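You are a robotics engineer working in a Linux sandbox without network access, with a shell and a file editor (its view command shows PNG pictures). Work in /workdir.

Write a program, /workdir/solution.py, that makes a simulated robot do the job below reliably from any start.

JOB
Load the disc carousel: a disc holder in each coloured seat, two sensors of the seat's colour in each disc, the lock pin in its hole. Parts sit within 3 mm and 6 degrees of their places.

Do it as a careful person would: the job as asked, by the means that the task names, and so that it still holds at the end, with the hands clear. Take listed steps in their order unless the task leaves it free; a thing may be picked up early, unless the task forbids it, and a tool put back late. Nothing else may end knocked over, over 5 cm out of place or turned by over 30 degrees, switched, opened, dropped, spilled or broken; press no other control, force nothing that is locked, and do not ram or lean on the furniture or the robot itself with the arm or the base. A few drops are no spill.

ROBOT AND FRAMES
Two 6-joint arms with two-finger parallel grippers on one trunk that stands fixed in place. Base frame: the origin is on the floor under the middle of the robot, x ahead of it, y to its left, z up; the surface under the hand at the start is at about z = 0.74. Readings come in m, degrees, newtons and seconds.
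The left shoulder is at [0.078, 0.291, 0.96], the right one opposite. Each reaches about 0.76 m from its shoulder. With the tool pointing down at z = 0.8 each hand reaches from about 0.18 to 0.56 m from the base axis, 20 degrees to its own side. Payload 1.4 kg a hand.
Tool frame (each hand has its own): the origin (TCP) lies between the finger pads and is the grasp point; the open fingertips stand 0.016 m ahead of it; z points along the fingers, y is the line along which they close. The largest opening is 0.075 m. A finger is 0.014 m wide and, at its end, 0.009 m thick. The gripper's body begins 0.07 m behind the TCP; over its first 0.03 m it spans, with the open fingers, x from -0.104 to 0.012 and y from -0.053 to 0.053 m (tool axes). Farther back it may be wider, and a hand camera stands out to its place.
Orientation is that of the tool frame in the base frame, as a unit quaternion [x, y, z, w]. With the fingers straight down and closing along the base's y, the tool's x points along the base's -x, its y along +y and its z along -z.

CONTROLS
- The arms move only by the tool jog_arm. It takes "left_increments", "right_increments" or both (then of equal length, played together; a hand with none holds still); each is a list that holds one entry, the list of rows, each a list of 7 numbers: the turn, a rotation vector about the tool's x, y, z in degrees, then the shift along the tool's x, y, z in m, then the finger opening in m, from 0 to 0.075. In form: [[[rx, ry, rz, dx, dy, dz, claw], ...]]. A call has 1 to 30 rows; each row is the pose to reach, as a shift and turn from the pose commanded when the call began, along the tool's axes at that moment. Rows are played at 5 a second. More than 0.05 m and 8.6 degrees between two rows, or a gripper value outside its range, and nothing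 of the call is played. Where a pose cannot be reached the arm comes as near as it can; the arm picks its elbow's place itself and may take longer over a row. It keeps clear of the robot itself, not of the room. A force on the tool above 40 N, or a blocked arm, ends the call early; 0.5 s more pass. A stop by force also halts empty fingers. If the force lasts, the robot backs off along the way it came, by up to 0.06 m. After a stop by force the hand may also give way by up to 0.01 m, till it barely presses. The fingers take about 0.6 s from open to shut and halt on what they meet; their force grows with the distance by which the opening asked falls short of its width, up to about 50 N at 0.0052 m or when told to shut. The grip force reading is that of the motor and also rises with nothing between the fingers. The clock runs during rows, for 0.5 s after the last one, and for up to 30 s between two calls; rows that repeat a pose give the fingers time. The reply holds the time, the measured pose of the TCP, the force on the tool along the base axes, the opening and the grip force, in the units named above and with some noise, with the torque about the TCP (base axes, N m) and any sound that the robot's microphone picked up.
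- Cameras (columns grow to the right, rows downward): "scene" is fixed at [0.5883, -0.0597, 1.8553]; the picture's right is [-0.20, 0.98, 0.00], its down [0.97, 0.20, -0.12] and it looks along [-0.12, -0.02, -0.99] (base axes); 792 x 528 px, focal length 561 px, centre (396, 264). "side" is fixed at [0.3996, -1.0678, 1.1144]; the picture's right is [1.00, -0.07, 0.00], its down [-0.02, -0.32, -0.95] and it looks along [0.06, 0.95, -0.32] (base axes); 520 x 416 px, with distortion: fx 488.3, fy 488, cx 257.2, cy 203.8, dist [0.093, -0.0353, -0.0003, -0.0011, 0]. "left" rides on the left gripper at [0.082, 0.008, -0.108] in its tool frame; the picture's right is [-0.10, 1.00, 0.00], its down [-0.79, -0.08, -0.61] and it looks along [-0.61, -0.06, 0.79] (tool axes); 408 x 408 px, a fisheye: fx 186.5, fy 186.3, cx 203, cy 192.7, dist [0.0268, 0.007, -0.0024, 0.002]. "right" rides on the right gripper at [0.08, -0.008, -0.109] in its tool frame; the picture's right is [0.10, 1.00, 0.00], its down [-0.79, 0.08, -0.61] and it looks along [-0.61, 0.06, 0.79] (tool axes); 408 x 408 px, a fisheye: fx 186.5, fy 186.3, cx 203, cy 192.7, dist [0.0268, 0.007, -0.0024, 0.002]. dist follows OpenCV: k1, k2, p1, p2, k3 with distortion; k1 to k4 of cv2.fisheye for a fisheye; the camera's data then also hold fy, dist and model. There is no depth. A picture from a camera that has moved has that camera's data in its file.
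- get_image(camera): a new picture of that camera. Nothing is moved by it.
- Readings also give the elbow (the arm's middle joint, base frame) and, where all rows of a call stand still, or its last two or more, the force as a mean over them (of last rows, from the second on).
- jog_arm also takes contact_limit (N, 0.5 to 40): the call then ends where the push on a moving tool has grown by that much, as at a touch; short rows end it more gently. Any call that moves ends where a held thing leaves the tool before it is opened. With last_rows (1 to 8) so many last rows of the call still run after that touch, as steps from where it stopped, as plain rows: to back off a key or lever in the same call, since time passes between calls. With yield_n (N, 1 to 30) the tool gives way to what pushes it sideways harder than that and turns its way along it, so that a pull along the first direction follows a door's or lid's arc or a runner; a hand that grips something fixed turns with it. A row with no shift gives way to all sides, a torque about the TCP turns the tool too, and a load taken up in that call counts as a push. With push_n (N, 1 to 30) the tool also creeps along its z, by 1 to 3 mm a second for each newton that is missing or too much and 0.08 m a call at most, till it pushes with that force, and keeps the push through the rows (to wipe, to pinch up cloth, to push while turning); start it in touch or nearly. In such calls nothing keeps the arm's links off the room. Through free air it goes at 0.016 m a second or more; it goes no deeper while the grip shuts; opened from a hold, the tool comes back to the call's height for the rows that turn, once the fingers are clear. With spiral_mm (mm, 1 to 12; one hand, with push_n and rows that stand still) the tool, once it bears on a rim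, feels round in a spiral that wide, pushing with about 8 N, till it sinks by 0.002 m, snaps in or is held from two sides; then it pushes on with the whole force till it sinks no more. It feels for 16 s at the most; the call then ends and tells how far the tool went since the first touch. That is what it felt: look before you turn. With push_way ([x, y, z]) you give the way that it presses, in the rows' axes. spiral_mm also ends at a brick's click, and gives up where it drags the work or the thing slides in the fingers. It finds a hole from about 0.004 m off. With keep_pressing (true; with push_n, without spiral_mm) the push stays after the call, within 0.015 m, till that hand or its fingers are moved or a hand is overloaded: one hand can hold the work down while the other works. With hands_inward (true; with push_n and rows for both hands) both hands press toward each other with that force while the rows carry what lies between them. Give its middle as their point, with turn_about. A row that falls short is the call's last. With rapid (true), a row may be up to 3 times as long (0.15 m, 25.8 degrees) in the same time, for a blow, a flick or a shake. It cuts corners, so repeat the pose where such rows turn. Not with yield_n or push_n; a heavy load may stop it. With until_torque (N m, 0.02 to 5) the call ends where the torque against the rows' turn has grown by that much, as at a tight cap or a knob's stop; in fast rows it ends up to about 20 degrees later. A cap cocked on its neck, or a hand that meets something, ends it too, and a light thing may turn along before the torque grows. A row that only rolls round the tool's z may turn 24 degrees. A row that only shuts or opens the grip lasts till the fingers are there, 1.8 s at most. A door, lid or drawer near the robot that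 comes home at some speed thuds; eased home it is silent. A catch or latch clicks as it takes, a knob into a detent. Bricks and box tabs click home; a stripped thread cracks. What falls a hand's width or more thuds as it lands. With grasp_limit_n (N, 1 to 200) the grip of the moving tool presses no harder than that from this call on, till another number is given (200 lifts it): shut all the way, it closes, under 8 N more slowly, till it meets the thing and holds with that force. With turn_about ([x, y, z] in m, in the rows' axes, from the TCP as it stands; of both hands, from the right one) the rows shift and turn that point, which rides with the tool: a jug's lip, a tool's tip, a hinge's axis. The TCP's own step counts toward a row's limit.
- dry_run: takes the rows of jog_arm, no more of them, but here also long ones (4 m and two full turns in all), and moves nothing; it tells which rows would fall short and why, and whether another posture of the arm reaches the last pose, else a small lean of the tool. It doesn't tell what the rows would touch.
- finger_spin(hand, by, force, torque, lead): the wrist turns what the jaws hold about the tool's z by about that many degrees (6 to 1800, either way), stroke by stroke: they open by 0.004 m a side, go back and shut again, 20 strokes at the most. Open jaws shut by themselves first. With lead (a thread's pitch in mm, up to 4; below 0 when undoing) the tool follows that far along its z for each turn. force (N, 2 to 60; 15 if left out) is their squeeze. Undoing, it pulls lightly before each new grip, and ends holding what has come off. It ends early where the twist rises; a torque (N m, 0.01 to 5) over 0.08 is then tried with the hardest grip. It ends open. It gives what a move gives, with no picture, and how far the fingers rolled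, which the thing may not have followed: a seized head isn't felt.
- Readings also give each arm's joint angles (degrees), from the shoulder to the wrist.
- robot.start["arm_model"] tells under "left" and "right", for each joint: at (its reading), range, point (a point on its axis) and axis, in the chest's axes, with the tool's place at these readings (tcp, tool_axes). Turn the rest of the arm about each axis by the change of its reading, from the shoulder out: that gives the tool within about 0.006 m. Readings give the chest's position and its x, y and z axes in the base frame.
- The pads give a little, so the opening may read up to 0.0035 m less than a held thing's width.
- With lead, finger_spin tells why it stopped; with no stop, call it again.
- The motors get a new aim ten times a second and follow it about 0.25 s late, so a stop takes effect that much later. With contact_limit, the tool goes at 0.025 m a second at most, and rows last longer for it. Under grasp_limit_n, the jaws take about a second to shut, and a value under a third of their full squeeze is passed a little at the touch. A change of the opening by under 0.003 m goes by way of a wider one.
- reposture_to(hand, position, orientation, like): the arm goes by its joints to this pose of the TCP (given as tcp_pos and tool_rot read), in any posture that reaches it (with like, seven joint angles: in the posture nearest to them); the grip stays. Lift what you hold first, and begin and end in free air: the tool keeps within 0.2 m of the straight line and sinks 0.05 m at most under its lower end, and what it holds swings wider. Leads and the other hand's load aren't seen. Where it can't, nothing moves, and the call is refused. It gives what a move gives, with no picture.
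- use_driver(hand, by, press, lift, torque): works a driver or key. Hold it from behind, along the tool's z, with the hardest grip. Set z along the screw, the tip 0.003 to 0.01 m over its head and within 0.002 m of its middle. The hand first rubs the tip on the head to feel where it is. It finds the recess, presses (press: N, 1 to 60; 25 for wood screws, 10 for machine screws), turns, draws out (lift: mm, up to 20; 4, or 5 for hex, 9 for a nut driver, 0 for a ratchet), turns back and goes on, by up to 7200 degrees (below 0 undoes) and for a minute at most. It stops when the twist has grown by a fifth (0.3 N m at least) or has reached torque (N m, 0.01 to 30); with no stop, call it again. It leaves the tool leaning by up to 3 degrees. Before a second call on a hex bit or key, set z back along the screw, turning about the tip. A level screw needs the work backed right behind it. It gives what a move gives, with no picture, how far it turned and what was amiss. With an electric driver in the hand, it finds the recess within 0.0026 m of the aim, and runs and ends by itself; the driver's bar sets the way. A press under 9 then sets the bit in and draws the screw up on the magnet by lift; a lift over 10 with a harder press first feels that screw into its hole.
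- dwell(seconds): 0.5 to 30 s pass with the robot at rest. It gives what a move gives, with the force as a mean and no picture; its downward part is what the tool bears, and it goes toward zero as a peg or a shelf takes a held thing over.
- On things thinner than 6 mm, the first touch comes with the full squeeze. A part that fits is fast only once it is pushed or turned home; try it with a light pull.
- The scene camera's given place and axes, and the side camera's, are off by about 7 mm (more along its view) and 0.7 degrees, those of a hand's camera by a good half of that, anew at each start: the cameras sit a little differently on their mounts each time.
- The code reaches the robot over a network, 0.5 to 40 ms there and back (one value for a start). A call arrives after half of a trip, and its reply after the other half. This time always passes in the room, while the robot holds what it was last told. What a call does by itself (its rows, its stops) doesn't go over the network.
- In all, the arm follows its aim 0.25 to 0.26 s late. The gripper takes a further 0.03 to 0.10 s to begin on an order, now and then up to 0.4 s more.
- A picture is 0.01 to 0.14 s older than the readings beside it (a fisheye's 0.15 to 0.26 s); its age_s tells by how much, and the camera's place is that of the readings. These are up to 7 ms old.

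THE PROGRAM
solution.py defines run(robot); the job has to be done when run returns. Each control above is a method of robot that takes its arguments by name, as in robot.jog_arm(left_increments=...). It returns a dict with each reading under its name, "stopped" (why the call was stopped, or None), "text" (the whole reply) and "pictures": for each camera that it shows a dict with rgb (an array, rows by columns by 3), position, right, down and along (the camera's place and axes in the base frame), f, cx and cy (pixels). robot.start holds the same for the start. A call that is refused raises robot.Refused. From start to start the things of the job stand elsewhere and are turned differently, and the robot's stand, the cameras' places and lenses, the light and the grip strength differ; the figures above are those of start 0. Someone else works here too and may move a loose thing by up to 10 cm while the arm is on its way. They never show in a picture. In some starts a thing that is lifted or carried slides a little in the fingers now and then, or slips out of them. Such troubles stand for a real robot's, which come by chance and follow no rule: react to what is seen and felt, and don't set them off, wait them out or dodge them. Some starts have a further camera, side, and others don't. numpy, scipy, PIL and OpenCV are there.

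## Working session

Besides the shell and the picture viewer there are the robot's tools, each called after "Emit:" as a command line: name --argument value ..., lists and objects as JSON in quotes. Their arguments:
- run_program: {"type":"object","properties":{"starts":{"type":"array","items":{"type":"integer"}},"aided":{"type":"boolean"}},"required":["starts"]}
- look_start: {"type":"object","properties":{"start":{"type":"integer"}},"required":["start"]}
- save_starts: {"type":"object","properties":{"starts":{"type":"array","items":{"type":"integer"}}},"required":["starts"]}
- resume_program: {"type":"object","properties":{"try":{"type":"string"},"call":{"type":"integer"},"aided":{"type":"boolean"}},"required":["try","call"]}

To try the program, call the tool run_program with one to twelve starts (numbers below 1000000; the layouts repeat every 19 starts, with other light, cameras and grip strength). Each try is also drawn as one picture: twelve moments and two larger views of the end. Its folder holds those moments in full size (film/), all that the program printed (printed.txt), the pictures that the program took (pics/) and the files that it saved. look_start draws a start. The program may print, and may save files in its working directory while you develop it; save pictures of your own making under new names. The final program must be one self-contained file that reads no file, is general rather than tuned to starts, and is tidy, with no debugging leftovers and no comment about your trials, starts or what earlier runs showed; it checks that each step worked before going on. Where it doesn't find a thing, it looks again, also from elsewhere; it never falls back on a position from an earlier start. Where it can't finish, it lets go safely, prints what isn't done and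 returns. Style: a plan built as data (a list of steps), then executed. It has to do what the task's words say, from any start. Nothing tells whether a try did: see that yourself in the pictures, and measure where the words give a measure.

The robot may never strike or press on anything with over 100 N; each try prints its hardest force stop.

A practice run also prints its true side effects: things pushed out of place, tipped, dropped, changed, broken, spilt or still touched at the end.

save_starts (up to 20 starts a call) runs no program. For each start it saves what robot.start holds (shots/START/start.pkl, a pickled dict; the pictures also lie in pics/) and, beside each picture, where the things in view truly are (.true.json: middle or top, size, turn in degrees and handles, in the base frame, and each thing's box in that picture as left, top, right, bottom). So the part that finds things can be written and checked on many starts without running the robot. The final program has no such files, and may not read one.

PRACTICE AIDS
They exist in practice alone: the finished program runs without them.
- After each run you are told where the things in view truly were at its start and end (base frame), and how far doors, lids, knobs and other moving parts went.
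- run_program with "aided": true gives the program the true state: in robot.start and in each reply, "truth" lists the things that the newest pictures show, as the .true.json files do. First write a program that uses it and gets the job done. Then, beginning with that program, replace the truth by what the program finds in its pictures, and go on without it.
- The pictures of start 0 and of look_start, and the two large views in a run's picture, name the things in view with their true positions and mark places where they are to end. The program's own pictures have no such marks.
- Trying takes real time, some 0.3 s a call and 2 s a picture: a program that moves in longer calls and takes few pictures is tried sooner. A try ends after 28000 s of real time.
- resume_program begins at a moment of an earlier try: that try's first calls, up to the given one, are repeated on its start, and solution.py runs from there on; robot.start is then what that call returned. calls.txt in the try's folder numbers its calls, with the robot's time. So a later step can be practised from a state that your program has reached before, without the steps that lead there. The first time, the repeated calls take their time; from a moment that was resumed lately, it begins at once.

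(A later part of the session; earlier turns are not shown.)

```bash
cd /workdir; cat src/p2_vision.py
```

```text
# ---------------------------------------------------------------- pictures

def camera_pose(picture):
    axes = np.c_[picture["right"], picture["down"], picture["along"]]
    return pose(Rotation.from_matrix(axes).as_matrix(), picture["position"])


class View:
    """A picture, its camera's pose, and which of its pixels are hidden."""

    def __init__(self, picture, frame):
        self.lens, self.frame, self.located = picture, frame, False
        self.rgb = picture["rgb"].astype(np.float32)
        self.border = np.zeros(self.rgb.shape[:2], np.uint8)
        if picture.get("model") == "fisheye":
            rows, columns = np.indices(self.border.shape)
            self.border[np.hypot(columns - picture["cx"], rows - picture["cy"]) > 1.16 * picture["f"]] = 1
        self.hidden = self.border.copy()

    def pixels(self, points):
        """Where points given in the camera's frame show."""
        lens, across, depth = self.lens, points[..., :2], points[..., 2:]
        focal = np.array([lens["f"], lens.get("fy", lens["f"])])
        centre = np.array([lens["cx"], lens["cy"]])
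        if lens.get("model") != "fisheye":
            return focal * across / np.maximum(depth, MM) + centre - 0.5
        radius = np.hypot(across[..., :1], across[..., 1:]) + 1e-12
        angle = np.minimum(np.arctan2(radius, depth), 1.6)
        return focal * across / radius * angle * np.polyval([*lens["dist"][::-1], 1], angle ** 2) + centre

    def project(self, points):
        return self.pixels((points - self.frame[:3, 3]) @ self.frame[:3, :3])

    def cover(self, solids):
        """A mask of the pixels of convex solids, each given by its corners."""
        mask = np.zeros_like(self.hidden)
        for corners in solids:
            outline = cv2.convexHull(np.rint(self.project(corners) * 16).astype(np.int32))
            cv2.fillConvexPoly(mask, outline, 1, shift=4)
        return mask

    def sample(self, pixels, hidden):
        """The colours at pixels, and whether they are in sight."""
        pixels = pixels.astype(np.float32)
        colours = cv2.remap(self.rgb, pixels, None, cv2.INTER_CUBIC)
        return colours, cv2.remap(hidden, pixels, None, cv2.INTER_NEAREST, borderValue=1) == 0

    def plan(self, low, high, height, step):
        """A level plane's grid points and their pixels; rows run along x."""
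        x, y = [np.arange(a, b, step) for a, b in zip(low, high)]
        grid = np.stack(np.broadcast_arrays(x[:, None], y[None, :], height), -1)
        return grid, self.project(grid)


def hand_solids(tool, opening):
    fingers = finger_points(FINGER, opening, FINGER[:, 0], 2)
    pieces = [finger[k:k + 2].reshape(-1, 3) for finger in fingers for k in range(len(FINGER) - 1)]
    return [moved(tool, piece) for piece in pieces + [BODY]]


def ring_solids(colour):
    inner, outer = SEAT.points[::6], RING.points[::6]
    return [moved(SEATS[colour], np.array([(*rim[k - n], z) for rim in (inner, outer) for n in (0, 1)
                                           for z in (0, SEAT_DEPTH)])) for k in range(len(inner))]


# ---------------------------------------------------------------- edges

# An edge is a row: point, direction along it, direction outward, and the tint that fades outward.
BRIGHT = np.ones(3) / np.sqrt(3)


def tint_of(colour):
    paint = SORTS[colour].paint
    return -BRIGHT if paint is None else unit(paint - np.mean(paint))


def edge_rows(points, along, outward, tint):
    return np.stack(np.broadcast_arrays(points, along, outward, tint), 1)


def level_edges(points, heights, normals, tint):
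    outward = np.c_[normals, np.zeros(len(normals))]
    return edge_rows(np.c_[points, heights], np.cross(Z, outward), outward, tint)


def moved_edges(frame, edges):
    edges = edges.copy()
    edges[:, :3] = edges[:, :3] @ frame[:3, :3].T
    edges[:, 0] += frame[:3, 3]
    return edges


def solid_edges(section, low, high, eye, tint):
    """The outline of a prism as it is seen from a point."""
    facing = ((eye[:2] - section.points) * section.normals).sum(1) > 0
    foot, top = [level_edges(section.points, np.full(len(facing), z), section.normals, tint) for z in (low, high)]
    foot[:, 2], top[facing, 2] = -Z, Z
    edges = [foot[::3][facing[::3]], top[::3][facing[::3] != (eye[2] > high)]]
    heights = np.arange(low + 2 * MM, high - 1.5 * MM, 2.5 * MM)
    for index in np.flatnonzero(facing != np.roll(facing, 1)):
        points = np.c_[np.tile(section.points[index], (len(heights), 1)), heights]
        side = unit(np.cross(np.r_[eye[:2] - section.points[index], 0], Z))
        edges.append(edge_rows(points, Z, side * np.sign(side[:2] @ section.points[index]), tint))
    return np.concatenate(edges)


def pocket_edges(section, low, high, eye, tint):
    """The outline of what is seen of a pocket's floor; the tint is the floor's."""
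    near = ((eye[:2] - section.points) * section.normals).sum(1) > 0
    own, other = np.where(near, high, low), np.where(near, low, high)
    through = eye[:2] + (section.points - eye[:2]) * ((eye[2] - other) / (eye[2] - own))[:, None]
    seen = section.gap(through) < -np.where(near, 0.1, 0.05) * (high - low)
    return level_edges(section.points, own, section.normals, tint)[::3][seen[::3]]


def seat_edges(eye):
    """The edges of the five coloured rings and of the black ring round the lock's hole."""
    edges = []
    for colour, seat in SEATS.items():
        local = moved(inverse(seat), eye[None])[0]
        ring = solid_edges(RING, 5 * MM, 6.4 * MM, local, tint_of(colour))
        floor = pocket_edges(SEAT, 3.6 * MM, 5.5 * MM, local, -tint_of(colour))
        edges.append(moved_edges(seat, np.concatenate([ring, floor])))
    for section, tint in ((LOCK_RING, -BRIGHT), (LOCK_HOLE, BRIGHT)):
        heights = np.full(len(section.points), LOCK_DEPTH + 0.3 * MM)
        edges.append(moved_edges(LOCK, level_edges(section.points, heights, section.normals, tint)[::6]))
    return np.concatenate(edges)


def part_edges(colour, eye, seated=False):
    """The edges of a part in its own frame, for an eye given in that frame."""
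    kind = SORTS[colour].kind
    edges = solid_edges(kind.head, kind.head_low, kind.head_top, eye, tint_of(colour))
    if kind is not DISC_KIND:
        return edges
    x, y, z = edges[:, 0].T
    marked = (x > DISC.flat - MM) & (np.abs(y) < 12.5 * MM) & (z > kind.head_low)
    edges = [edges[~marked & ~(seated & (z < kind.head_top))]]
    mark = solid_edges(MARK, 0, 0, moved(inverse(MARK_PLACE), eye[None])[0], BRIGHT)
    edges.append(moved_edges(MARK_PLACE, mark[mark[:, 2, 0] < 0.5]))
    for slot in SLOTS.values():
        local = moved(inverse(slot), eye[None])[0]
        edges.append(moved_edges(slot, pocket_edges(SLOT, 0.3 * MM, SLOT_DEPTH - 0.8 * MM, local, BRIGHT))[::2])
    return np.concatenate(edges)


def finger_edges(opening):
    """The outline of the fingers as the hand's camera sees it, in the tool frame."""
    heights = np.arange(13, -42, -2.5) * MM
    near, far, thickness = finger_at(FINGER, heights)
    outer = np.c_[near, opening / 2 + thickness, heights]
    inner = np.c_[far, np.full(len(far), opening / 2), heights][heights > -28 * MM]
    tip = np.array([[near[0], opening / 2 + 1.2 * MM, FINGER[0, 0]]])
    edges = np.concatenate([edge_rows(outer, np.gradient(outer, axis=0), Y, -BRIGHT),
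                            edge_rows(inner, np.gradient(inner, axis=0), -Y, -BRIGHT),
                            edge_rows(tip, Y, Z, -BRIGHT)])
    mirrored = edges.copy()
    mirrored[:, :3, 1] *= -1
    return np.concatenate([edges, mirrored])


def trace(view, hidden, frame, edges, reach):
    """Look across each edge, up to reach pixels, for the fall of its tint.

    The frame is the edges' in the camera's. Gives the edges' points that were found,
    the pixels and normals at which they were, and how many edges were in sight.
    """
    points = moved(frame, edges[:, 0])
    start = view.pixels(points)
    along, outward = [view.pixels(points + 1e-5 * unit(edges[:, k]) @ frame[:3, :3].T) - start
                      for k in (1, 2)]
    normals = unit(along[:, ::-1] * (1, -1))
    normals *= np.sign((normals * outward).sum(1, keepdims=True))
    offsets = np.arange(-reach - 2, reach + 2.01, 0.25)
    colours, seen = view.sample(start[:, None] + offsets[:, None] * normals[:, None], hidden)
    tinted = (colours * edges[:, None, 3]).sum(-1)
    fall = -4 * ndimage.gaussian_filter1d(tinted, 2.5, axis=1, order=1)
    seen = ndimage.minimum_filter1d(seen.astype(np.uint8), 13, axis=1) > 0
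    peaks = (fall >= np.roll(fall, 1, 1)) & (fall >= np.roll(fall, -1, 1)) & (fall > 4) & seen
    merit = np.where(peaks & (np.abs(offsets) <= reach), fall / (1 + (offsets / reach) ** 2), 0)
    found = np.flatnonzero(merit.max(1) > 0)
    best = merit[found].argmax(1)
    before, at, after = [fall[found, best + k] for k in (-1, 0, 1)]
    offset = offsets[best] + 0.125 * (before - after) / (before - 2 * at + after - 1e-9)
    pixels = start[found] + offset[:, None] * normals[found]
    return edges[found, 0], pixels, normals[found], seen[:, len(offsets) // 2].sum()


Fit = namedtuple("Fit", "steps information matched seen share")


def fit_edges(sights, spread, reaches):
    """The six-vector, near zero by the given spread, that lays edges on their pictures.

    A sight is a view, its hidden pixels, a function from six-vectors to the edges' frames
    in the camera's frame, and a function from the eye's place in that frame to the edges.
    """
    spread = np.diag(spread) if np.ndim(spread) == 1 else spread
    state, probes = np.zeros(6), np.vstack([np.zeros(6), 1e-6 * np.eye(6)])
    for reach in reaches:
        traces = []
        for view, hidden, frames, edges in sights:
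            frame = frames(spread @ state)
            traces.append(trace(view, hidden, frame, edges(inverse(frame)[:3, 3]), reach))
        for _ in range(3):
            misses = np.hstack([((view.pixels(moved(frames(spread @ state + probes), points))
                                  - pixels) * normals).sum(-1)
                                for (view, _, frames, _), (points, pixels, normals, _) in zip(sights, traces)])
            miss, slopes = misses[0], (misses[1:] - misses[0]) / 1e-6
            tolerance = reach / 4
            weights = 1 / (tolerance ** 2 + miss ** 2) / 4
            information = (slopes * weights) @ slopes.T
            state = state - np.linalg.solve(spread.T @ information @ spread + np.eye(6),
                                            spread.T @ (slopes @ (weights * miss)) + state)
    matched, seen = (np.abs(miss) < 0.8).sum(), sum(traced[3] for traced in traces)
    return Fit(spread @ state, information, matched, seen, matched / max(seen, 1))


def fit_part(view, hidden, colour, frame, spread, reaches, seated=False):
    """A part's frame fitted to its edges; the spread is along and about its own axes."""
    relative = inverse(view.frame) @ frame
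    sight = (view, hidden, lambda steps: relative @ nudge(steps), lambda eye: part_edges(colour, eye, seated))
    fit = fit_edges([sight], np.array(spread), reaches)
    return frame @ nudge(fit.steps), fit


# ---------------------------------------------------------------- finding things

def peak_of(scores):
    return np.unravel_index(scores.argmax(), scores.shape)


def round_kernel(inner, outer, step):
    span = np.arange(-round(outer / step), round(outer / step) + 1) * step
    radius = np.hypot(span[:, None], span[None, :])
    kernel = ((radius >= inner) & (radius <= outer)).astype(np.float32)
    return kernel / kernel.sum()


def find_seats(view, centre, half, yaws):
    """The carousel's frame, roughly, from where the five coloured rings show."""
    step = 3 * MM
    grid, pixels = view.plan(np.subtract(centre, half), np.add(centre, half), RING_TOP, step)
    colours, seen = view.sample(pixels, view.hidden)
    rings = {}
    for colour in SEATS:
        tinted = (colours @ tint_of(colour) * seen).astype(np.float32)
        band, inside, outside = [cv2.filter2D(tinted, -1, round_kernel(a * MM, b * MM, step))
                                 for a, b in ((29.5, 37.5), (0, 25), (40, 44))]
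        rings[colour] = np.sqrt(np.maximum(band - (inside + outside) / 2, 0))
    best = (-1, None)
    for yaw in yaws:
        scores = sum(ndimage.shift(rings[colour], -(turn(Z, yaw) @ seat[:3, 3])[:2] / step, order=0)
                     for colour, seat in SEATS.items())
        if scores.max() > best[0]:
            best = (scores.max(), standing(*grid[peak_of(scores)][:2], 0, yaw))
    return best[1]


def table_colour(view, hidden):
    """The table's colour in a view."""
    _, pixels = view.plan((-0.17, -0.5), (0.2, 0.5), 0, 8 * MM)
    colours, seen = view.sample(pixels, hidden)
    colours = colours[seen & (colours.min(-1) > 50)]
    if len(colours) < 50:
        return np.array([140.0, 160.0, 175.0])
    warmth = colours[:, 0] / colours[:, 2]
    return np.median(colours[warmth <= np.percentile(warmth, 60)], 0)


def likeness(colours, table, colour):
    """How well pixels agree with a sort of part, or with the table: from 0 to 1."""
    relative = (np.maximum(colours, 0) + 4) / (table + 4)
    red, green, blue = np.moveaxis(relative, -1, 0)
    brightness = (red + green + blue) / 3
    chroma = ((2 * red - green - blue) / np.sqrt(6) + 1j * (green - blue) / np.sqrt(2)) / brightness
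    if colour in ("table", "black"):
        plain = np.clip(3 - np.abs(chroma) / 0.04, 0, 1) * np.clip((brightness - 0.4) / 0.15, 0, 1)
        dark = np.clip((0.9 - brightness) / 0.12, 0, 1) * np.clip(5 - np.abs(chroma) / 0.1, 0, 1)
        return plain if colour == "table" else dark * (1 - plain)
    sort = SORTS[colour]
    off_hue = np.abs(np.angle(chroma * np.exp(-1j * sort.hue * DEG))) / DEG
    leeway = 11 if abs(sort.hue) < 45 else 22
    return np.clip(np.abs(chroma) / sort.saturation * 4 - 1.3, 0, 1) * np.clip(2 - off_hue / leeway, 0, 1)


def within(view, pixels, corners):
    """How far pixels belong to a convex solid: from 0 to 1."""
    outline = cv2.convexHull(view.project(corners).astype(np.float32))[:, 0]
    normals = unit(np.roll(outline, -1, 0) - outline)[:, ::-1] * (1, -1)
    return np.clip(0.5 - (pixels @ normals.T - (outline * normals).sum(1)).max(1, initial=-np.inf), 0, 1)


def overlap(view, hidden, table, colour, frames):
    """How well a part at each of some frames explains the colours round its head: from 0 to 1."""
    kind, centre = SORTS[colour].kind, Part(colour, frames[0]).head
    half = kind.head.half.max() + 12 * MM
    _, pixels = view.plan(centre[:2] - half, centre[:2] + half, centre[2], half / 20)
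    colours, seen = view.sample(pixels, hidden)
    alike = likeness(colours, table, colour)[seen]
    scores = []
    for frame in frames:
        inside = within(view, pixels[seen], moved(frame, kind.head.prism(kind.head_low, kind.head_top)))
        if kind is SENSOR_KIND and (inverse(frame) @ view.frame)[2, 3] < kind.head_low:
            inside *= 1 - within(view, pixels[seen], moved(frame, kind.head.prism(0, kind.head_low)))
        scores.append(np.minimum(inside, alike).sum() / (np.maximum(inside, alike).sum() + 1e-6))
    return np.array(scores) * min(1.0, seen.mean() / 0.6)


def mark_yaw(view, hidden, frame):
    """The yaw at which a disc's white mark and slots show best."""
    yaws = np.arange(0, 360, 4) * DEG
    mark = box_points((23, -9, 20), (24, 9, 20), (2, 7, 1))
    beside = np.vstack([box_points((19, side * 16, 20), (21, side * 17, 20), (2, 2, 1)) for side in (-1, 1)]
                       + [box_points((-23.5, -9, 20), (-25, 9, 20), (2, 5, 1)),
                          box_points((0, -20, 20), (0, 20, 20), (1, 9, 1))])
    frames = pose(turn(Z, yaws), frame[:3, 3])
    levels = []
    for points in (mark, beside):
        colours, seen = view.sample(view.project(moved(frames, points)), hidden)
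        levels.append((colours.min(-1) * seen).sum(1) / np.maximum(seen.sum(1), 4))
    return yaws[np.argmax(levels[0] - levels[1])]


def examine(view, hidden, table, colour, frame):
    """The part that stands about at a frame, fitted to its outline."""
    kind = SORTS[colour].kind
    ray = view.frame[:3, 3] - frame[:3, 3]
    grain, steep = np.linalg.norm(ray) / view.lens["f"], max(unit(ray)[2], 0.05)
    reach, error = np.clip(4 * MM / grain, 2, 6), (grain + (1 - steep) * (1 if view.located else 4) * MM) / steep
    if kind is DISC_KIND:
        frame = standing(*frame[:3, 3], mark_yaw(view, hidden, frame))
        frame, _ = fit_part(view, hidden, colour, frame, (4 * MM, 4 * MM, 0, 0, 0, 0), (reach, 2))
        frame = standing(*frame[:3, 3], mark_yaw(view, hidden, frame))
    elif kind is SENSOR_KIND:
        frames = [standing(*frame[:3, 3], yaw) for yaw in np.arange(0, 180, 12) * DEG]
        frame = frames[overlap(view, hidden, table, colour, frames).argmax()]
    spread = (3 * MM, 3 * MM, 0, 0, 0, 0 if kind is PIN_KIND else 10 * DEG)
    frame, fit = fit_part(view, hidden, colour, frame, spread, (reach, 2.5, 2, 1.5))
    return Part(colour, frame, error, overlap(view, hidden, table, colour, [frame])[0] * np.sqrt(fit.share), view)


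def bare(view, hidden, table, points):
    """The share of some points at which a view shows the bare table."""
    colours, seen = view.sample(view.project(points)[None], hidden)
    return (likeness(colours, table, "table") * seen).mean()


def vanished(view, hidden, table, part):
    kind = part.kind
    return bare(view, hidden, table, moved(part.frame, kind.head.prism(kind.head_low, kind.head_top) * (0.6, 0.6, 1))) > 0.7


def find_parts(view, hidden, table, low, high):
    """The parts that stand on the table within a rectangle, with how well each matches."""
    step, rim = 2 * MM, 50 * MM
    plans, parts = {}, []
    for colour in SORTS:
        kind = SORTS[colour].kind
        if kind not in plans:
            grid, pixels = view.plan(np.subtract(low, rim), np.add(high, rim), head_of(kind)[2], step)
            shown, seen = view.sample(pixels, hidden)
            size = kind.head.half.max()
            around = round_kernel(size + 6 * MM, size + 16 * MM, step)
            on_table = cv2.filter2D(likeness(shown, table, "table") * seen, -1, around) > 0.2
            inside = ((grid[..., :2] > low) & (grid[..., :2] < high)).all(-1)
            plans[kind] = grid, shown, seen, inside & on_table, size, around
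        grid, shown, seen, possible, size, around = plans[kind]
        alike = likeness(shown, table, colour) * seen
        scores = cv2.filter2D(alike, -1, round_kernel(0, size, step)) - cv2.filter2D(alike, -1, around)
        scores = cv2.GaussianBlur(scores, (0, 0), 1.5) * possible
        for _ in range(SORTS[colour].count + 2):
            if scores.max() < 0.25:
                break
            centre = grid[peak_of(scores)]
            scores[np.linalg.norm(grid - centre, axis=-1) < 1.6 * size] = 0
            parts.append(examine(view, hidden, table, colour, standing(*centre[:2])))
    return parts


def find_blobs(sights, colour, low, high, count=3):
    """Places at any height at which several views agree on a part's colour.

    A sight is a view, its hidden pixels and the table's colour in it.
    """
    step, size = 3 * MM, SORTS[colour].kind.head.half.mean()
    kernels = round_kernel(0, size, step), round_kernel(size + 9 * MM, size + 18 * MM, step)
    heights, grids, scores = np.arange(3, 93, 3) * MM, [], []
    for height in heights:
        score = 0
        for view, hidden, table in sights:
            grid, pixels = view.plan(low, high, height, step)
            colours, seen = view.sample(pixels, hidden)
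            alike = likeness(colours, table, colour) * seen
            inside, around = [cv2.filter2D(alike, -1, kernel) for kernel in kernels]
            score = score + np.maximum(inside - around, 0) / len(sights)
        grids.append(grid)
        scores.append(cv2.GaussianBlur(score, (0, 0), 1))
    grids, scores, blobs = np.array(grids), ndimage.gaussian_filter1d(scores, 1, axis=0, mode="nearest"), []
    while len(blobs) < count and scores.max() > 0.3:
        blobs.append(grids[peak_of(scores)])
        scores[np.linalg.norm((grids - blobs[-1])[..., :2], axis=-1) < 2.5 * size] = 0
    return blobs


def examine_stray(sights, colour, head, obstacles):
    """The part whose head is about at a place, standing or lying on whatever is there."""
    def fitted(frame, reaches):
        tilt = 6 * DEG if kind is DISC_KIND else 0
        spread = np.kron(np.eye(2), frame[:3, :3].T) @ np.diag([5 * MM] * 3 + [tilt, tilt, 10 * DEG])
        fit = fit_edges([(view, hidden, lambda steps, view=view: inverse(view.frame) @ frame @ nudge(steps),
                          lambda eye: part_edges(colour, eye)) for view, hidden, _ in sights], spread, reaches)
        return frame @ nudge(fit.steps)

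    def merit(part):
        body = moved(part.frame, kind.head.prism(3 * MM, kind.height / 3) * (0.3, 0.3, 1))
        gap = min(part.solid[:, 2].min(), least_gaps(part.solid[None], obstacles)[0])
        return part.match - np.mean([bare(*sight, body) for sight in sights]) / 2 - min(abs(gap) / (40 * MM), 0.3)

    kind, parts = SORTS[colour].kind, []
    for upright in (True,) if kind is DISC_KIND else (True, False):
        rotations = turn(Z, np.arange(0, 360, 10) * DEG) @ resting(kind, upright)[:3, :3]
        frames = pose(rotations, head - rotations @ head_of(kind))
        if kind is DISC_KIND:
            frame = fitted(frames[0], (6, 4, 3))
            frames = [standing(*frame[:3, 3], mark_yaw(view, hidden, frame)) for view, hidden, _ in sights]
        else:
            scores = sum(overlap(*sight, colour, frames) for sight in sights)
            frames = frames[[scores.argmax(), scores.argmax() - 18]]
        for frame in frames:
            frame = fitted(frame, (4, 3, 2, 1.5))
            matches = sorted(overlap(*sight, colour, [frame])[0] for sight in sights)
            parts.append(Part(colour, frame, MM, np.mean(matches[-2:])))
    part = max(parts, key=merit)
    if part.solid[:, 2].min() < 4 * MM and abs(part.frame[2, 2] - part.upright) < 0.003:
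        part.frame = levelled(part.frame, resting(kind, part.upright))
    return part


def find_backdrop(view):
    """Where the free table ends behind the carousel, at the instruction card: x for each y."""
    hidden = view.hidden | view.cover([PLATE.prism(0, RING_TOP)])
    grid, pixels = view.plan((0.14, -0.7), (0.5, 0.7), 0, 2 * MM)
    colours, seen = view.sample(pixels, hidden)
    other = seen & (likeness(colours, table_colour(view, hidden), "table") < 0.5)
    other = ndimage.binary_opening(ndimage.binary_closing(other, np.ones((3, 3))), np.ones((10, 45)))
    other[-1] = True
    ends = grid[other.argmax(0), 0, 0]
    middle = np.abs(grid[0, :, 1]) < 0.35
    return grid[0, middle, 1], ndimage.minimum_filter1d(ends, 11)[middle]


def locate_carousel(picture):
    """The scene camera's view in the carousel's frame, and that frame in the base frame."""
    table = standing(0, 0, TABLE_HEIGHT)
    view = View(picture, inverse(table) @ camera_pose(picture))
    rough = find_seats(view, (0.42, 0.0), (0.36, 0.5), np.arange(-180, 180, 3) * DEG)
    relative = inverse(view.frame) @ rough
    sight = (view, view.hidden, lambda steps: relative @ nudge(steps), seat_edges)
    fit = fit_edges([sight], np.array([6 * MM, 6 * MM, 0, 0, 0, 3 * DEG]), (4, 3, 2, 2))
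    view.frame = inverse(relative @ nudge(fit.steps))
    return (view, table @ rough @ nudge(fit.steps)) if fit.matched > 120 else None
```

```bash
cd /workdir; cat dev/wrap.py; echo ------; cat dev/build.sh; echo -----; cat dev/t2.py; echo -----; cat dev/lay.py; echo ----; cat dev/t8.py; echo ----; cat dev/trunk.py; echo ----; cat dev/lib.py; cat dev/ed.py
```

```text
# ---- dev wrap
import pickle, time, traceback, sys
np.set_printoptions(precision=4,suppress=True,linewidth=200)
LOG=[];NOTES=[];TXT=[];JOB=[]
def say(*a): TXT.append(f"{len(LOG)-1:4d} "+' '.join(str(x) for x in a))
def mm(v): return '['+' '.join(f'{x*1000:.1f}' for x in v)+']'
def six(e): return mm(e[:3])+'['+' '.join(f'{x/DEG:.1f}' for x in e[3:])+']'
class Logged:
    def __init__(s,robot): s.r=robot;s.start=robot.start;s.Refused=robot.Refused
    def __getattr__(s,name):
        def call(**kw):
            t=time.time();r=getattr(s.r,name)(**kw);LOG.append((name,kw,r,time.time()-t))
            odd={k:v for k,v in r.items() if v and not k.startswith(('left_','right_','chest','left joints','right joints')) and k not in('text','time_s','truth','pictures')}
            if odd: say('TEXT',odd)
            return r
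        return call
def hook(cls,name):
    def deco(f):
        old=getattr(cls,name)
        setattr(cls,name,lambda s,*a,**k:f(old,s,*a,**k))
    return deco
@hook(Arm,'send')
def _(old,s,commands,**kw):
    q0,c0=s.joints,s.command
    try: return old(s,commands,**kw)
    finally: NOTES.append(('send',len(LOG),s.side,dict(q0=q0,c0=c0,cmds=np.array(commands),q=s.joints,slack=s.slack,tool=s.tool,opening=s.opening,width=s.width)))
@hook(Arm,'look')
def _(old,s,*a,**kw):
    before=s.trim@s.model.camera(s.joints,s.slack);t0=s.tool
    v=old(s,*a,**kw);v.index=len(LOG)
    NOTES.append(('look',len(LOG),s.side,dict(frame=v.frame,located=v.located,fit=tuple(v.fit),q=s.joints,slack=s.slack,width=s.width,mount=s.mount,state=s.model.state,before=before,hidden=np.packbits(v.hidden))))
    say('  look',s.side[0],v.located,v.fit.matched,round(v.fit.share,2),'tip moved',mm(moved(s.tool,PAD[None])[0]-moved(t0,PAD[None])[0]),'q',(s.joints/DEG).round(0).astype(int).tolist())
    return v
@hook(Arm,'settle')
def _(old,s,goal,leeway,point=PAD,over=0.0,**kw):
    def m():
        a,b=s.slopes(goal,point);return a-a[2]*(b[1]/b[1,2]-np.eye(6)[2]) if over else a
    n=len(LOG);m0=m();r=old(s,goal,leeway,point,over,**kw)
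    NOTES.append(('settle',len(LOG),s.side,dict(goal=goal,over=over,n=len(LOG)-n,ok=r,miss=m(),point=point)))
    say('  settle',r,len(LOG)-n,mm(m0[:3]),'->',six(m()));return r
@hook(Arm,'inch')
def _(old,s,steps,**kw):
    q=s.joints;r=old(s,steps,**kw);NOTES.append(('inch',len(LOG),s.side,dict(q0=q,q=s.joints,steps=steps,short=r,breakaway=s.breakaway,dip=bool(kw))));return r
@hook(Arm,'dip')
def _(old,s,drop,point=PAD):
    t=s.tool;old(s,drop,point);say('  dip',mm([drop]),'moved',mm(s.miss(t,point)),'F',LOG[-1][2][s.side+'_contact_force'])
@hook(Search,'missed')
def _(old,s,aim):
    old(s,aim);say('  MISSED',mm(aim),'next',mm(s.aim()))
@hook(Job,'sight')
def _(old,s,arm,holder=None):
    try: return old(s,arm,holder)
    finally: NOTES.append(('sight',len(LOG),arm.side,dict(colour=arm.held.colour,held=arm.held.frame,tool=arm.tool,holder=holder.frame if holder else None)))
@hook(Arm,'press')
def _(old,s,drop,shake=0.0):
    t=s.tool;p=s.held.frame[:3,3];old(s,drop,shake);say('  press',mm([drop,shake]),'moved',mm(s.miss(t,p)),'F',LOG[-1][2][s.side+'_contact_force'])
@hook(Arm,'line')
def _(old,s,goal,*a,**kw):
    r=old(s,goal,*a,**kw);say('  line z',mm(goal[2:3,3]),'miss',mm(s.miss(goal)),'F',r[s.side+'_contact_force']);return r
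@hook(Arm,'grip')
def _(old,s,*a,**kw):
    r=old(s,*a,**kw);say('  grip',mm([s.opening,s.width]),r[s.side+'_gripper_force']);return r
@hook(Job,'refit')
def _(old,s,view,part,*a,**kw):
    f0=part.frame;r=old(s,view,part,*a,**kw)
    NOTES.append(('refit',getattr(view,'index',0),part.colour,dict(before=f0,frame=part.frame,fit=tuple(r))))
    say('    refit',part.colour,f'{r.matched}/{r.seen}',six(steps_of(inverse(f0)@part.frame)),'at',mm(part.frame[:3,3]),round(yaw_of(part.frame)/DEG,1));return r
def pd(p): return f"{p.colour[:3]}{'' if p.upright else '_'}{mm(p.head)}{round(yaw_of(p.frame@inverse(resting(p.kind,p.upright)))/DEG)}/{p.match:.2f}"
@hook(Job,'take')
def _(old,s,leg):
    part,grasp=leg.part,leg.grasp;NOTES.append(('take',len(LOG),leg.arm.side,dict(colour=part.colour,frame=part.frame,grasp=grasp.frame,width=grasp.width,skew=leg.skew.turn,last=leg.last,carousel=leg.arm.model.carousel,parts=[(p.colour,p.frame) for p in s.loose],fitted={k:(p.colour,p.frame) for k,p in s.fitted.items()})))
    say(' TAKE',leg.arm.side,pd(part),'tilt',round(np.arcsin(-(part.frame@grasp.frame)[2,0])/DEG),'w',mm([grasp.width]),'pad',mm(moved(grasp.frame,PAD[None])[0]),'skew',(steps_of(leg.skew.turn)[4:]/DEG).round(),'cost',round(leg.cost,1),'last',leg.last);old(s,leg)
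    say('  held off',six(steps_of(grasp.frame@leg.arm.held.frame)))
@hook(Job,'insert')
def _(old,s,arm,goal,depth,holder):
    NOTES.append(('put',len(LOG),arm.side,dict(goal=holder.frame@goal if holder else goal,depth=depth,held=arm.held.frame)));say(' PUT',mm((holder.frame@goal if holder else goal)[:3,3]));return old(s,arm,goal,depth,holder)
@hook(Job,'set_down')
def _(old,s,leg,place):
    NOTES.append(('put',len(LOG),leg.arm.side,dict(goal=place,depth=0,held=leg.arm.held.frame)));say(' DOWN',pd(Part(leg.part.colour,place)),'tilt',round(np.arcsin(-(place@leg.grasp.frame)[2,0])/DEG));return old(s,leg,place)
@hook(Job,'sits')
def _(old,s,view,p,place):
    ok=old(s,view,p,place);NOTES.append(('sits',len(LOG),'',dict(frame=p.frame,place=place,ok=ok,colour=p.colour)))
    say('  sits' if ok else '  NOT SITS',p.colour,'off',six(steps_of(inverse(place)@nearest_twin(p.kind,p.frame,place))));return ok
@hook(Job,'attempt')
def _(old,s,action,*a):
    def act(*a):
        try: action(*a)
        except (Trouble,s.robot.Refused) as t: say('TROUBLE',t);raise
    return old(s,act,*a)
@hook(Job,'hunt')
def _(old,s,place,colours):
    n=len(s.loose);i=len(LOG);old(s,place,colours);say(' HUNT',mm(place),colours,'found',[pd(p) for p in s.loose[n:]])
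    NOTES.append(('hunt',len(LOG),'',dict(first=i,place=place,colours=colours,parts=[(p.colour,p.frame) for p in s.loose[:n]],fitted={k:(p.colour,p.frame) for k,p in s.fitted.items()},found=[(p.colour,p.frame) for p in s.loose[n:]])))
@hook(Job,'fit')
def _(old,s,step):
    if step.name in s.fitted: return
    JOB[:]=[s];say('STEP',step.name,'loose',[(p.colour[:3],round(float(p.match),2)) for p in s.loose] if step is STEPS[0] else len(s.loose));old(s,step)
    if step.name not in s.fitted: say('GAVE UP',[pd(p) for p in s.loose])
def finish():
    pics={}
    for i,l in enumerate(LOG):
        for c,p in l[2].get('pictures',{}).items() if i else ():
            p['rgb']=cv2.imencode('.png',p['rgb'])[1]
            if c!='scene': pics[i]=p.pop('rgb')
    keys=list(pics)
    for k in range(0,len(keys),100): pickle.dump({i:pics[i] for i in keys[k:k+100]},open(f'pics{k//100}.pkl','wb'))
    pickle.dump((LOG,NOTES),open('log.pkl','wb'));open('log.txt','w').write('\n'.join(TXT)+'\n')
_run=run
def run(robot):
    LOG.append(('start',{},robot.start,0));t=time.time()
    try: _run(Logged(robot))
    except Exception: print(traceback.format_exc(limit=-4))
    finally:
        finish()
        print('real',round(time.time()-t),'in calls',round(sum(l[3] for l in LOG)),'calls',len(LOG))
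------
#!/bin/sh
cd /workdir; cat src/p[0-9]*.py $@ > solution.py; python3 -m py_compile solution.py && rm -rf __pycache__
-----
from lay import *
steps=[('black',SEATS[c],c) for c in SEATS]+[(c,SEATS[c]@SLOTS[k],k) for c in ('green','blue','purple','red','yellow') for k in SLOTS]+[('orange',LOCK,'')]
FULL=[Part(c,g) for c,g,_ in steps[:-1]]
def desc(l,room,P):
    others=[p for p in P if p is not l.part];T=l.part.frame@skewed(l.grasp,l.skew).frame;G=l.goal@l.grasp.frame
    pad=moved(l.grasp.frame,PAD[None])[0]*1000
    return f"{l.arm.side[0]} t{np.degrees(np.arcsin(-l.grasp.frame[2,0])):.0f} w{l.grasp.width*1000:.0f} sk{(steps_of(l.skew.turn)[4:]/DEG).round() if l.skew.cost else 0} pad{pad[1]:.0f},{pad[2]:.0f} gap {room.clearance(l.arm,T[None],l.grasp.width+SPARE,others)[0]*1000:.0f}/{room.clearance(l.arm,G[None],l.grasp.width+SPARE,others)[0]*1000:.0f} elb {l.arm.reach(T)[0][2]/DEG:.0f}/{l.arm.reach(G)[0][2]/DEG:.0f} c{l.cost:.1f}"+('' if l.last else f" ->{l.goal[:2,3].round(2)}")
def simulate(C,arms,room,P,show=5):
    done=[];bad=0
    for p in P:
        if p.kind is DISC_KIND: continue
        o=[q for q in P if q is not p]
        now,then=room.takes(p,o)[0].min(),room.takes(p,o+FULL)[0].min()
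        if then>now+3:
            goal=[g for c,g,_ in steps if c==p.colour][0]
            L=[l for l in room.legs(p,goal,P,-99,FULL) if not l.last]
            if L: l=min(L,key=lambda l:l.cost);print('   early',p.colour,(C@p.frame)[:2,3].round(2),round(now,1),round(then,1),desc(l,room,P));p.frame=l.goal
    for col,goal,nm in steps:
        for n in range(3):
            L=[l for p in P if p.colour==col and p not in done for l in room.legs(p,goal,P,DETOUR*(1+n))]
            if not L:
                p=[p for p in P if p.colour==col and p not in done][0];bad+=1
                print('   IMPOSSIBLE',col,nm,(C@p.frame)[:2,3].round(3),p.frame[:2,3].round(3),round(yaw_of(p.frame)/DEG),'take',room.takes(p,[q for q in P if q is not p])[0].min());p.frame=goal;done.append(p);break
            l=min(L,key=lambda l:l.cost)
            if l.cost>show or not l.last: print('  ',col,nm,(C@l.part.frame)[:2,3].round(2),desc(l,room,P))
            l.part.frame=l.goal
            if l.last: done.append(l.part);break
    return bad
if __name__=='__main__':
  for s in map(int,sys.argv[1:]):
    t=time.time();C,arms,room,P=layout(s);print('==',s,C[:2,3]);simulate(C,arms,room,P);print('  t',round(time.time()-t,1),flush=True)
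-----
from lib import *
import types
CC=pickle.load(open('tmp/car2.pkl','rb'))
def layout(s):
    st=pickle.load(open(f'shots/{s}/start.pkl','rb'))
    C,(by,bx)=CC[s];C=standing(np.round((C[0,3]-0.03)/0.05)*0.05+0.03,np.round((C[1,3]-0.03)/0.05)*0.05+0.03,0.74)
    bx=np.where(bx<0.155,0.5,bx)
    robot=types.SimpleNamespace(start=st)
    arms=[Arm(robot,sd) for sd in ('left','right')]
    for a in arms: a.model.carousel=C
    room=Planner(arms,(by,bx))
    P=truth(s)
    for p in P:
        p.frame=inverse(C)@p.frame@standing(0,0,0,-90*DEG if p.colour=='black' else 90*DEG)
        if p.colour=='black': p.frame=p.frame@standing(0.002,0)
    return C,arms,room,P
----
from t2 import *
s=int(sys.argv[1]);xy=np.array(list(map(float,sys.argv[2:4])));C,arms,room,P=layout(s)
p=min(P,key=lambda p:np.linalg.norm(p.frame[:2,3]-xy));others=[q for q in P if q is not p and (q.kind is not DISC_KIND)]+(FULL[:5] if p.kind is not DISC_KIND else [])
print(p.colour,p.frame[:2,3],yaw_of(p.frame)/DEG,'rim',PLATE.gap(p.solid).min(),[(q.colour,q.frame[:2,3].round(3)) for q in others if p.distance(q)<0.08])
R=[]
for arm in arms:
  for sk in SKEWS if p.kind is SENSOR_KIND else SKEWS[:1]:
    gs=[skewed(g,sk) for g in GRASPS[p.kind,True]];gs=[g for g in gs if np.isfinite(g.cost)]
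    tools=p.frame@np.array([g.frame for g in gs]);j,m=arm.reach(tools)
    for g,t,mm_,jj in zip(gs,tools,m,j):
      if mm_>-2*DEG:
        op=g.width+SPARE;hand=hand_points(op,arm.mount);obs=STATION+[q.obstacle for q in others]
        gap=room.clearance(arm,t[None],op,others)[0]
        R.append((gap,arm.side,round(g.width*1000),'tilt',round(np.arcsin(-t[2,0])/DEG),'head',round(np.arctan2(-t[1,0],-t[0,0])/DEG),(steps_of(sk.turn)[4:]/DEG).round(),(moved(g.frame,PAD[None])[0]*1000).round(),'margin',round(mm_/DEG),(jj/DEG).round(),'pts/rim/trunk',np.round([least_gaps(moved(t[None],hand),obs)[0]*1000,finger_gaps(t[None],op,obs)[0]*1000,1000*least_gaps(moved(arm.chain.forward(jj[None]),hand),[TRUNK])[0]],1)))
for r in sorted(R,key=lambda r:-r[0])[:7]: print(round(r[0]*1000,1),*r[1:])
----
from lay import *
import re
C,arms,room,P=layout(0);A={a.side:a for a in arms}
B=[];from collections import Counter;why=Counter()
for s in (23,16):
    out,_=pickle.load(open(f'runs/028_start{s}/dry.pkl','rb'))
    for side,path,op,mount,text in out:
        m=re.search(r'\(row (\d+): (.*?); short by ([\d.]+) m',text)
        if not m: why['ok']+=1;B.append((side,path[-1],None,op,'ok'));continue
        k=int(m[1])-1;why[m[2][:20],k>5]+=1
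        if k>5 and 'body' in m[2]: B.append((side,path[k-1],path[k],op,float(m[3])))
if __name__=='__main__':
    print(why)
    R=[]
    for side,a,b,op,sh in B:
        if b is None: continue
        arm=A[side];H=hand_points(op,arm.mount);T=pose(position=min(sh,0.01)*X)@b
        q=arm.chain.solve(T);pts=moved(T,H)
        aside=TRUNK.section.gap(moved(inverse(TRUNK.frame),pts));above=pts[:,2]-TRUNK.top
        g=np.where((aside>0)&(above>0),np.hypot(aside,above),np.maximum(aside,above));k=g.argmin()
        R.append((round(g[k]*1000),side[0],(T[:3,3]*1000).round().astype(int).tolist(),(q/DEG).round().astype(int).tolist(),'pt',(H[k]*1000).round().astype(int).tolist(),(pts[k]*1000).round().astype(int).tolist(),sh))
    R.sort(key=lambda r:r[0]);print(len(R),np.percentile([r[0] for r in R],[0,5,25,50,75,90,95,100]))
    for r in R[::12]: print(*r)
----
import glob,pickle,json,time,sys
for f in sorted(glob.glob('/workdir/src/p[0-9]*.py')): exec(compile(open(f).read(),f,'exec'))
np.set_printoptions(precision=4,suppress=True,linewidth=200)
def sv(n,im): cv2.imwrite('/workdir/tmp/'+n,np.ascontiguousarray(im[...,::-1]) if im.ndim==3 else im)
def truth(s):
    names={}
    for c in ('scene','side','left','right'):
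        for t in json.load(open(f'/workdir/shots/{s}/pics/000_{c}.true.json'))['things']: names[(t['name'],tuple(t['centre']))]=t
    return [tpart(t) for t in names.values()]
def tpart(t):
    n=t['name'];col='black' if 'disc' in n else 'orange' if 'pin' in n else n.split('-')[0]
    F=standing(*t['centre'][:2],t['centre'][2]-t['size'][2]/2,t['yaw']*DEG)
    return Part(col,F)
def big(view,s=3): return cv2.resize(view.lens['rgb'],None,fx=s,fy=s,interpolation=cv2.INTER_CUBIC)
def dots(im,uv,s=3,col=(255,0,255)):
    for u in (uv+.5)*s-.5:
        if np.abs(u).max()<5000: cv2.circle(im,(int(round(u[0]*16)),int(round(u[1]*16))),12,col,-1,cv2.LINE_AA,4)
    return im
def drawpart(im,view,p,s=3,col=(255,0,255),seated=False):
    e=part_edges(p.colour,(inverse(p.frame)@view.frame)[:3,3],seated)
    return dots(im,view.project(moved(p.frame,e[:,0])),s,col)
def loadrun(run):
    if not run.startswith('runs'): run=glob.glob('/workdir/runs/'+run.replace('_','_start'))[0]
    LOG,NOTES=pickle.load(open(run+'/log.pkl','rb'))
    V={}
    for f in glob.glob(run+'/pics*.pkl'):
        for i,b in pickle.load(open(f,'rb')).items(): LOG[i][2]['pictures'][LOG[i][1]['camera']]['rgb']=b
    for k,i,sd,d in NOTES:
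        if k=='look':
            pic=dict(LOG[i-1][2]['pictures'][sd]);pic['rgb']=cv2.imdecode(pic['rgb'],1)
            v=View(pic,d['frame']);v.hidden=np.unpackbits(d['hidden']).reshape(v.hidden.shape);v.note=d;v.side=sd;v.refits=[];v.truth=LOG[i-1][2].get('truth');V[i-1]=v
        if k=='refit' and i-1 in V: V[i-1].refits.append((sd,d))
    return LOG,NOTES,V
def crop(v,s=4,half=60,rings=True,centre=None):
    im=big(v,s);raw=im.copy()
    if rings: dots(im,v.project(seat_edges(v.frame[:3,3])[:,0]),s,(0,255,255))
    for col,d in v.refits: drawpart(im,v,Part(col,d['frame']),s)
    for c in cv2.findContours(cv2.resize(v.hidden,None,fx=s,fy=s,interpolation=cv2.INTER_NEAREST),cv2.RETR_LIST,cv2.CHAIN_APPROX_NONE)[0]: cv2.polylines(im,[c],True,(0,255,0),1)
    c=v.pixels(moved(inverse(v.note['mount']),np.array([[0,0,0.025]])))[0] if centre is None else np.array(centre)
    x,y=(np.clip(c,half,408-half)*s).astype(int)
    return [a[y-half*s:y+half*s,x-half*s:x+half*s] for a in (raw,im)]
def sub(f,a,b,n=1):
    f='/workdir/'+(f if '/' in f else [x for x in __import__('glob').glob('src/'+f+'*.py',root_dir='/workdir')][0])
    s=open(f).read();assert s.count(a)>=1,('missing',a);assert n!=1 or s.count(a)==1,('many',a);open(f,'w').write(s.replace(a,b))
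def between(f,a,b,new):
    f='/workdir/'+(f if '/' in f else [x for x in __import__('glob').glob('src/'+f+'*.py',root_dir='/workdir')][0])
    s=open(f).read();i=s.index(a);j=s.index(b,i) if b else len(s);open(f,'w').write(s[:i]+new+s[j:])
```

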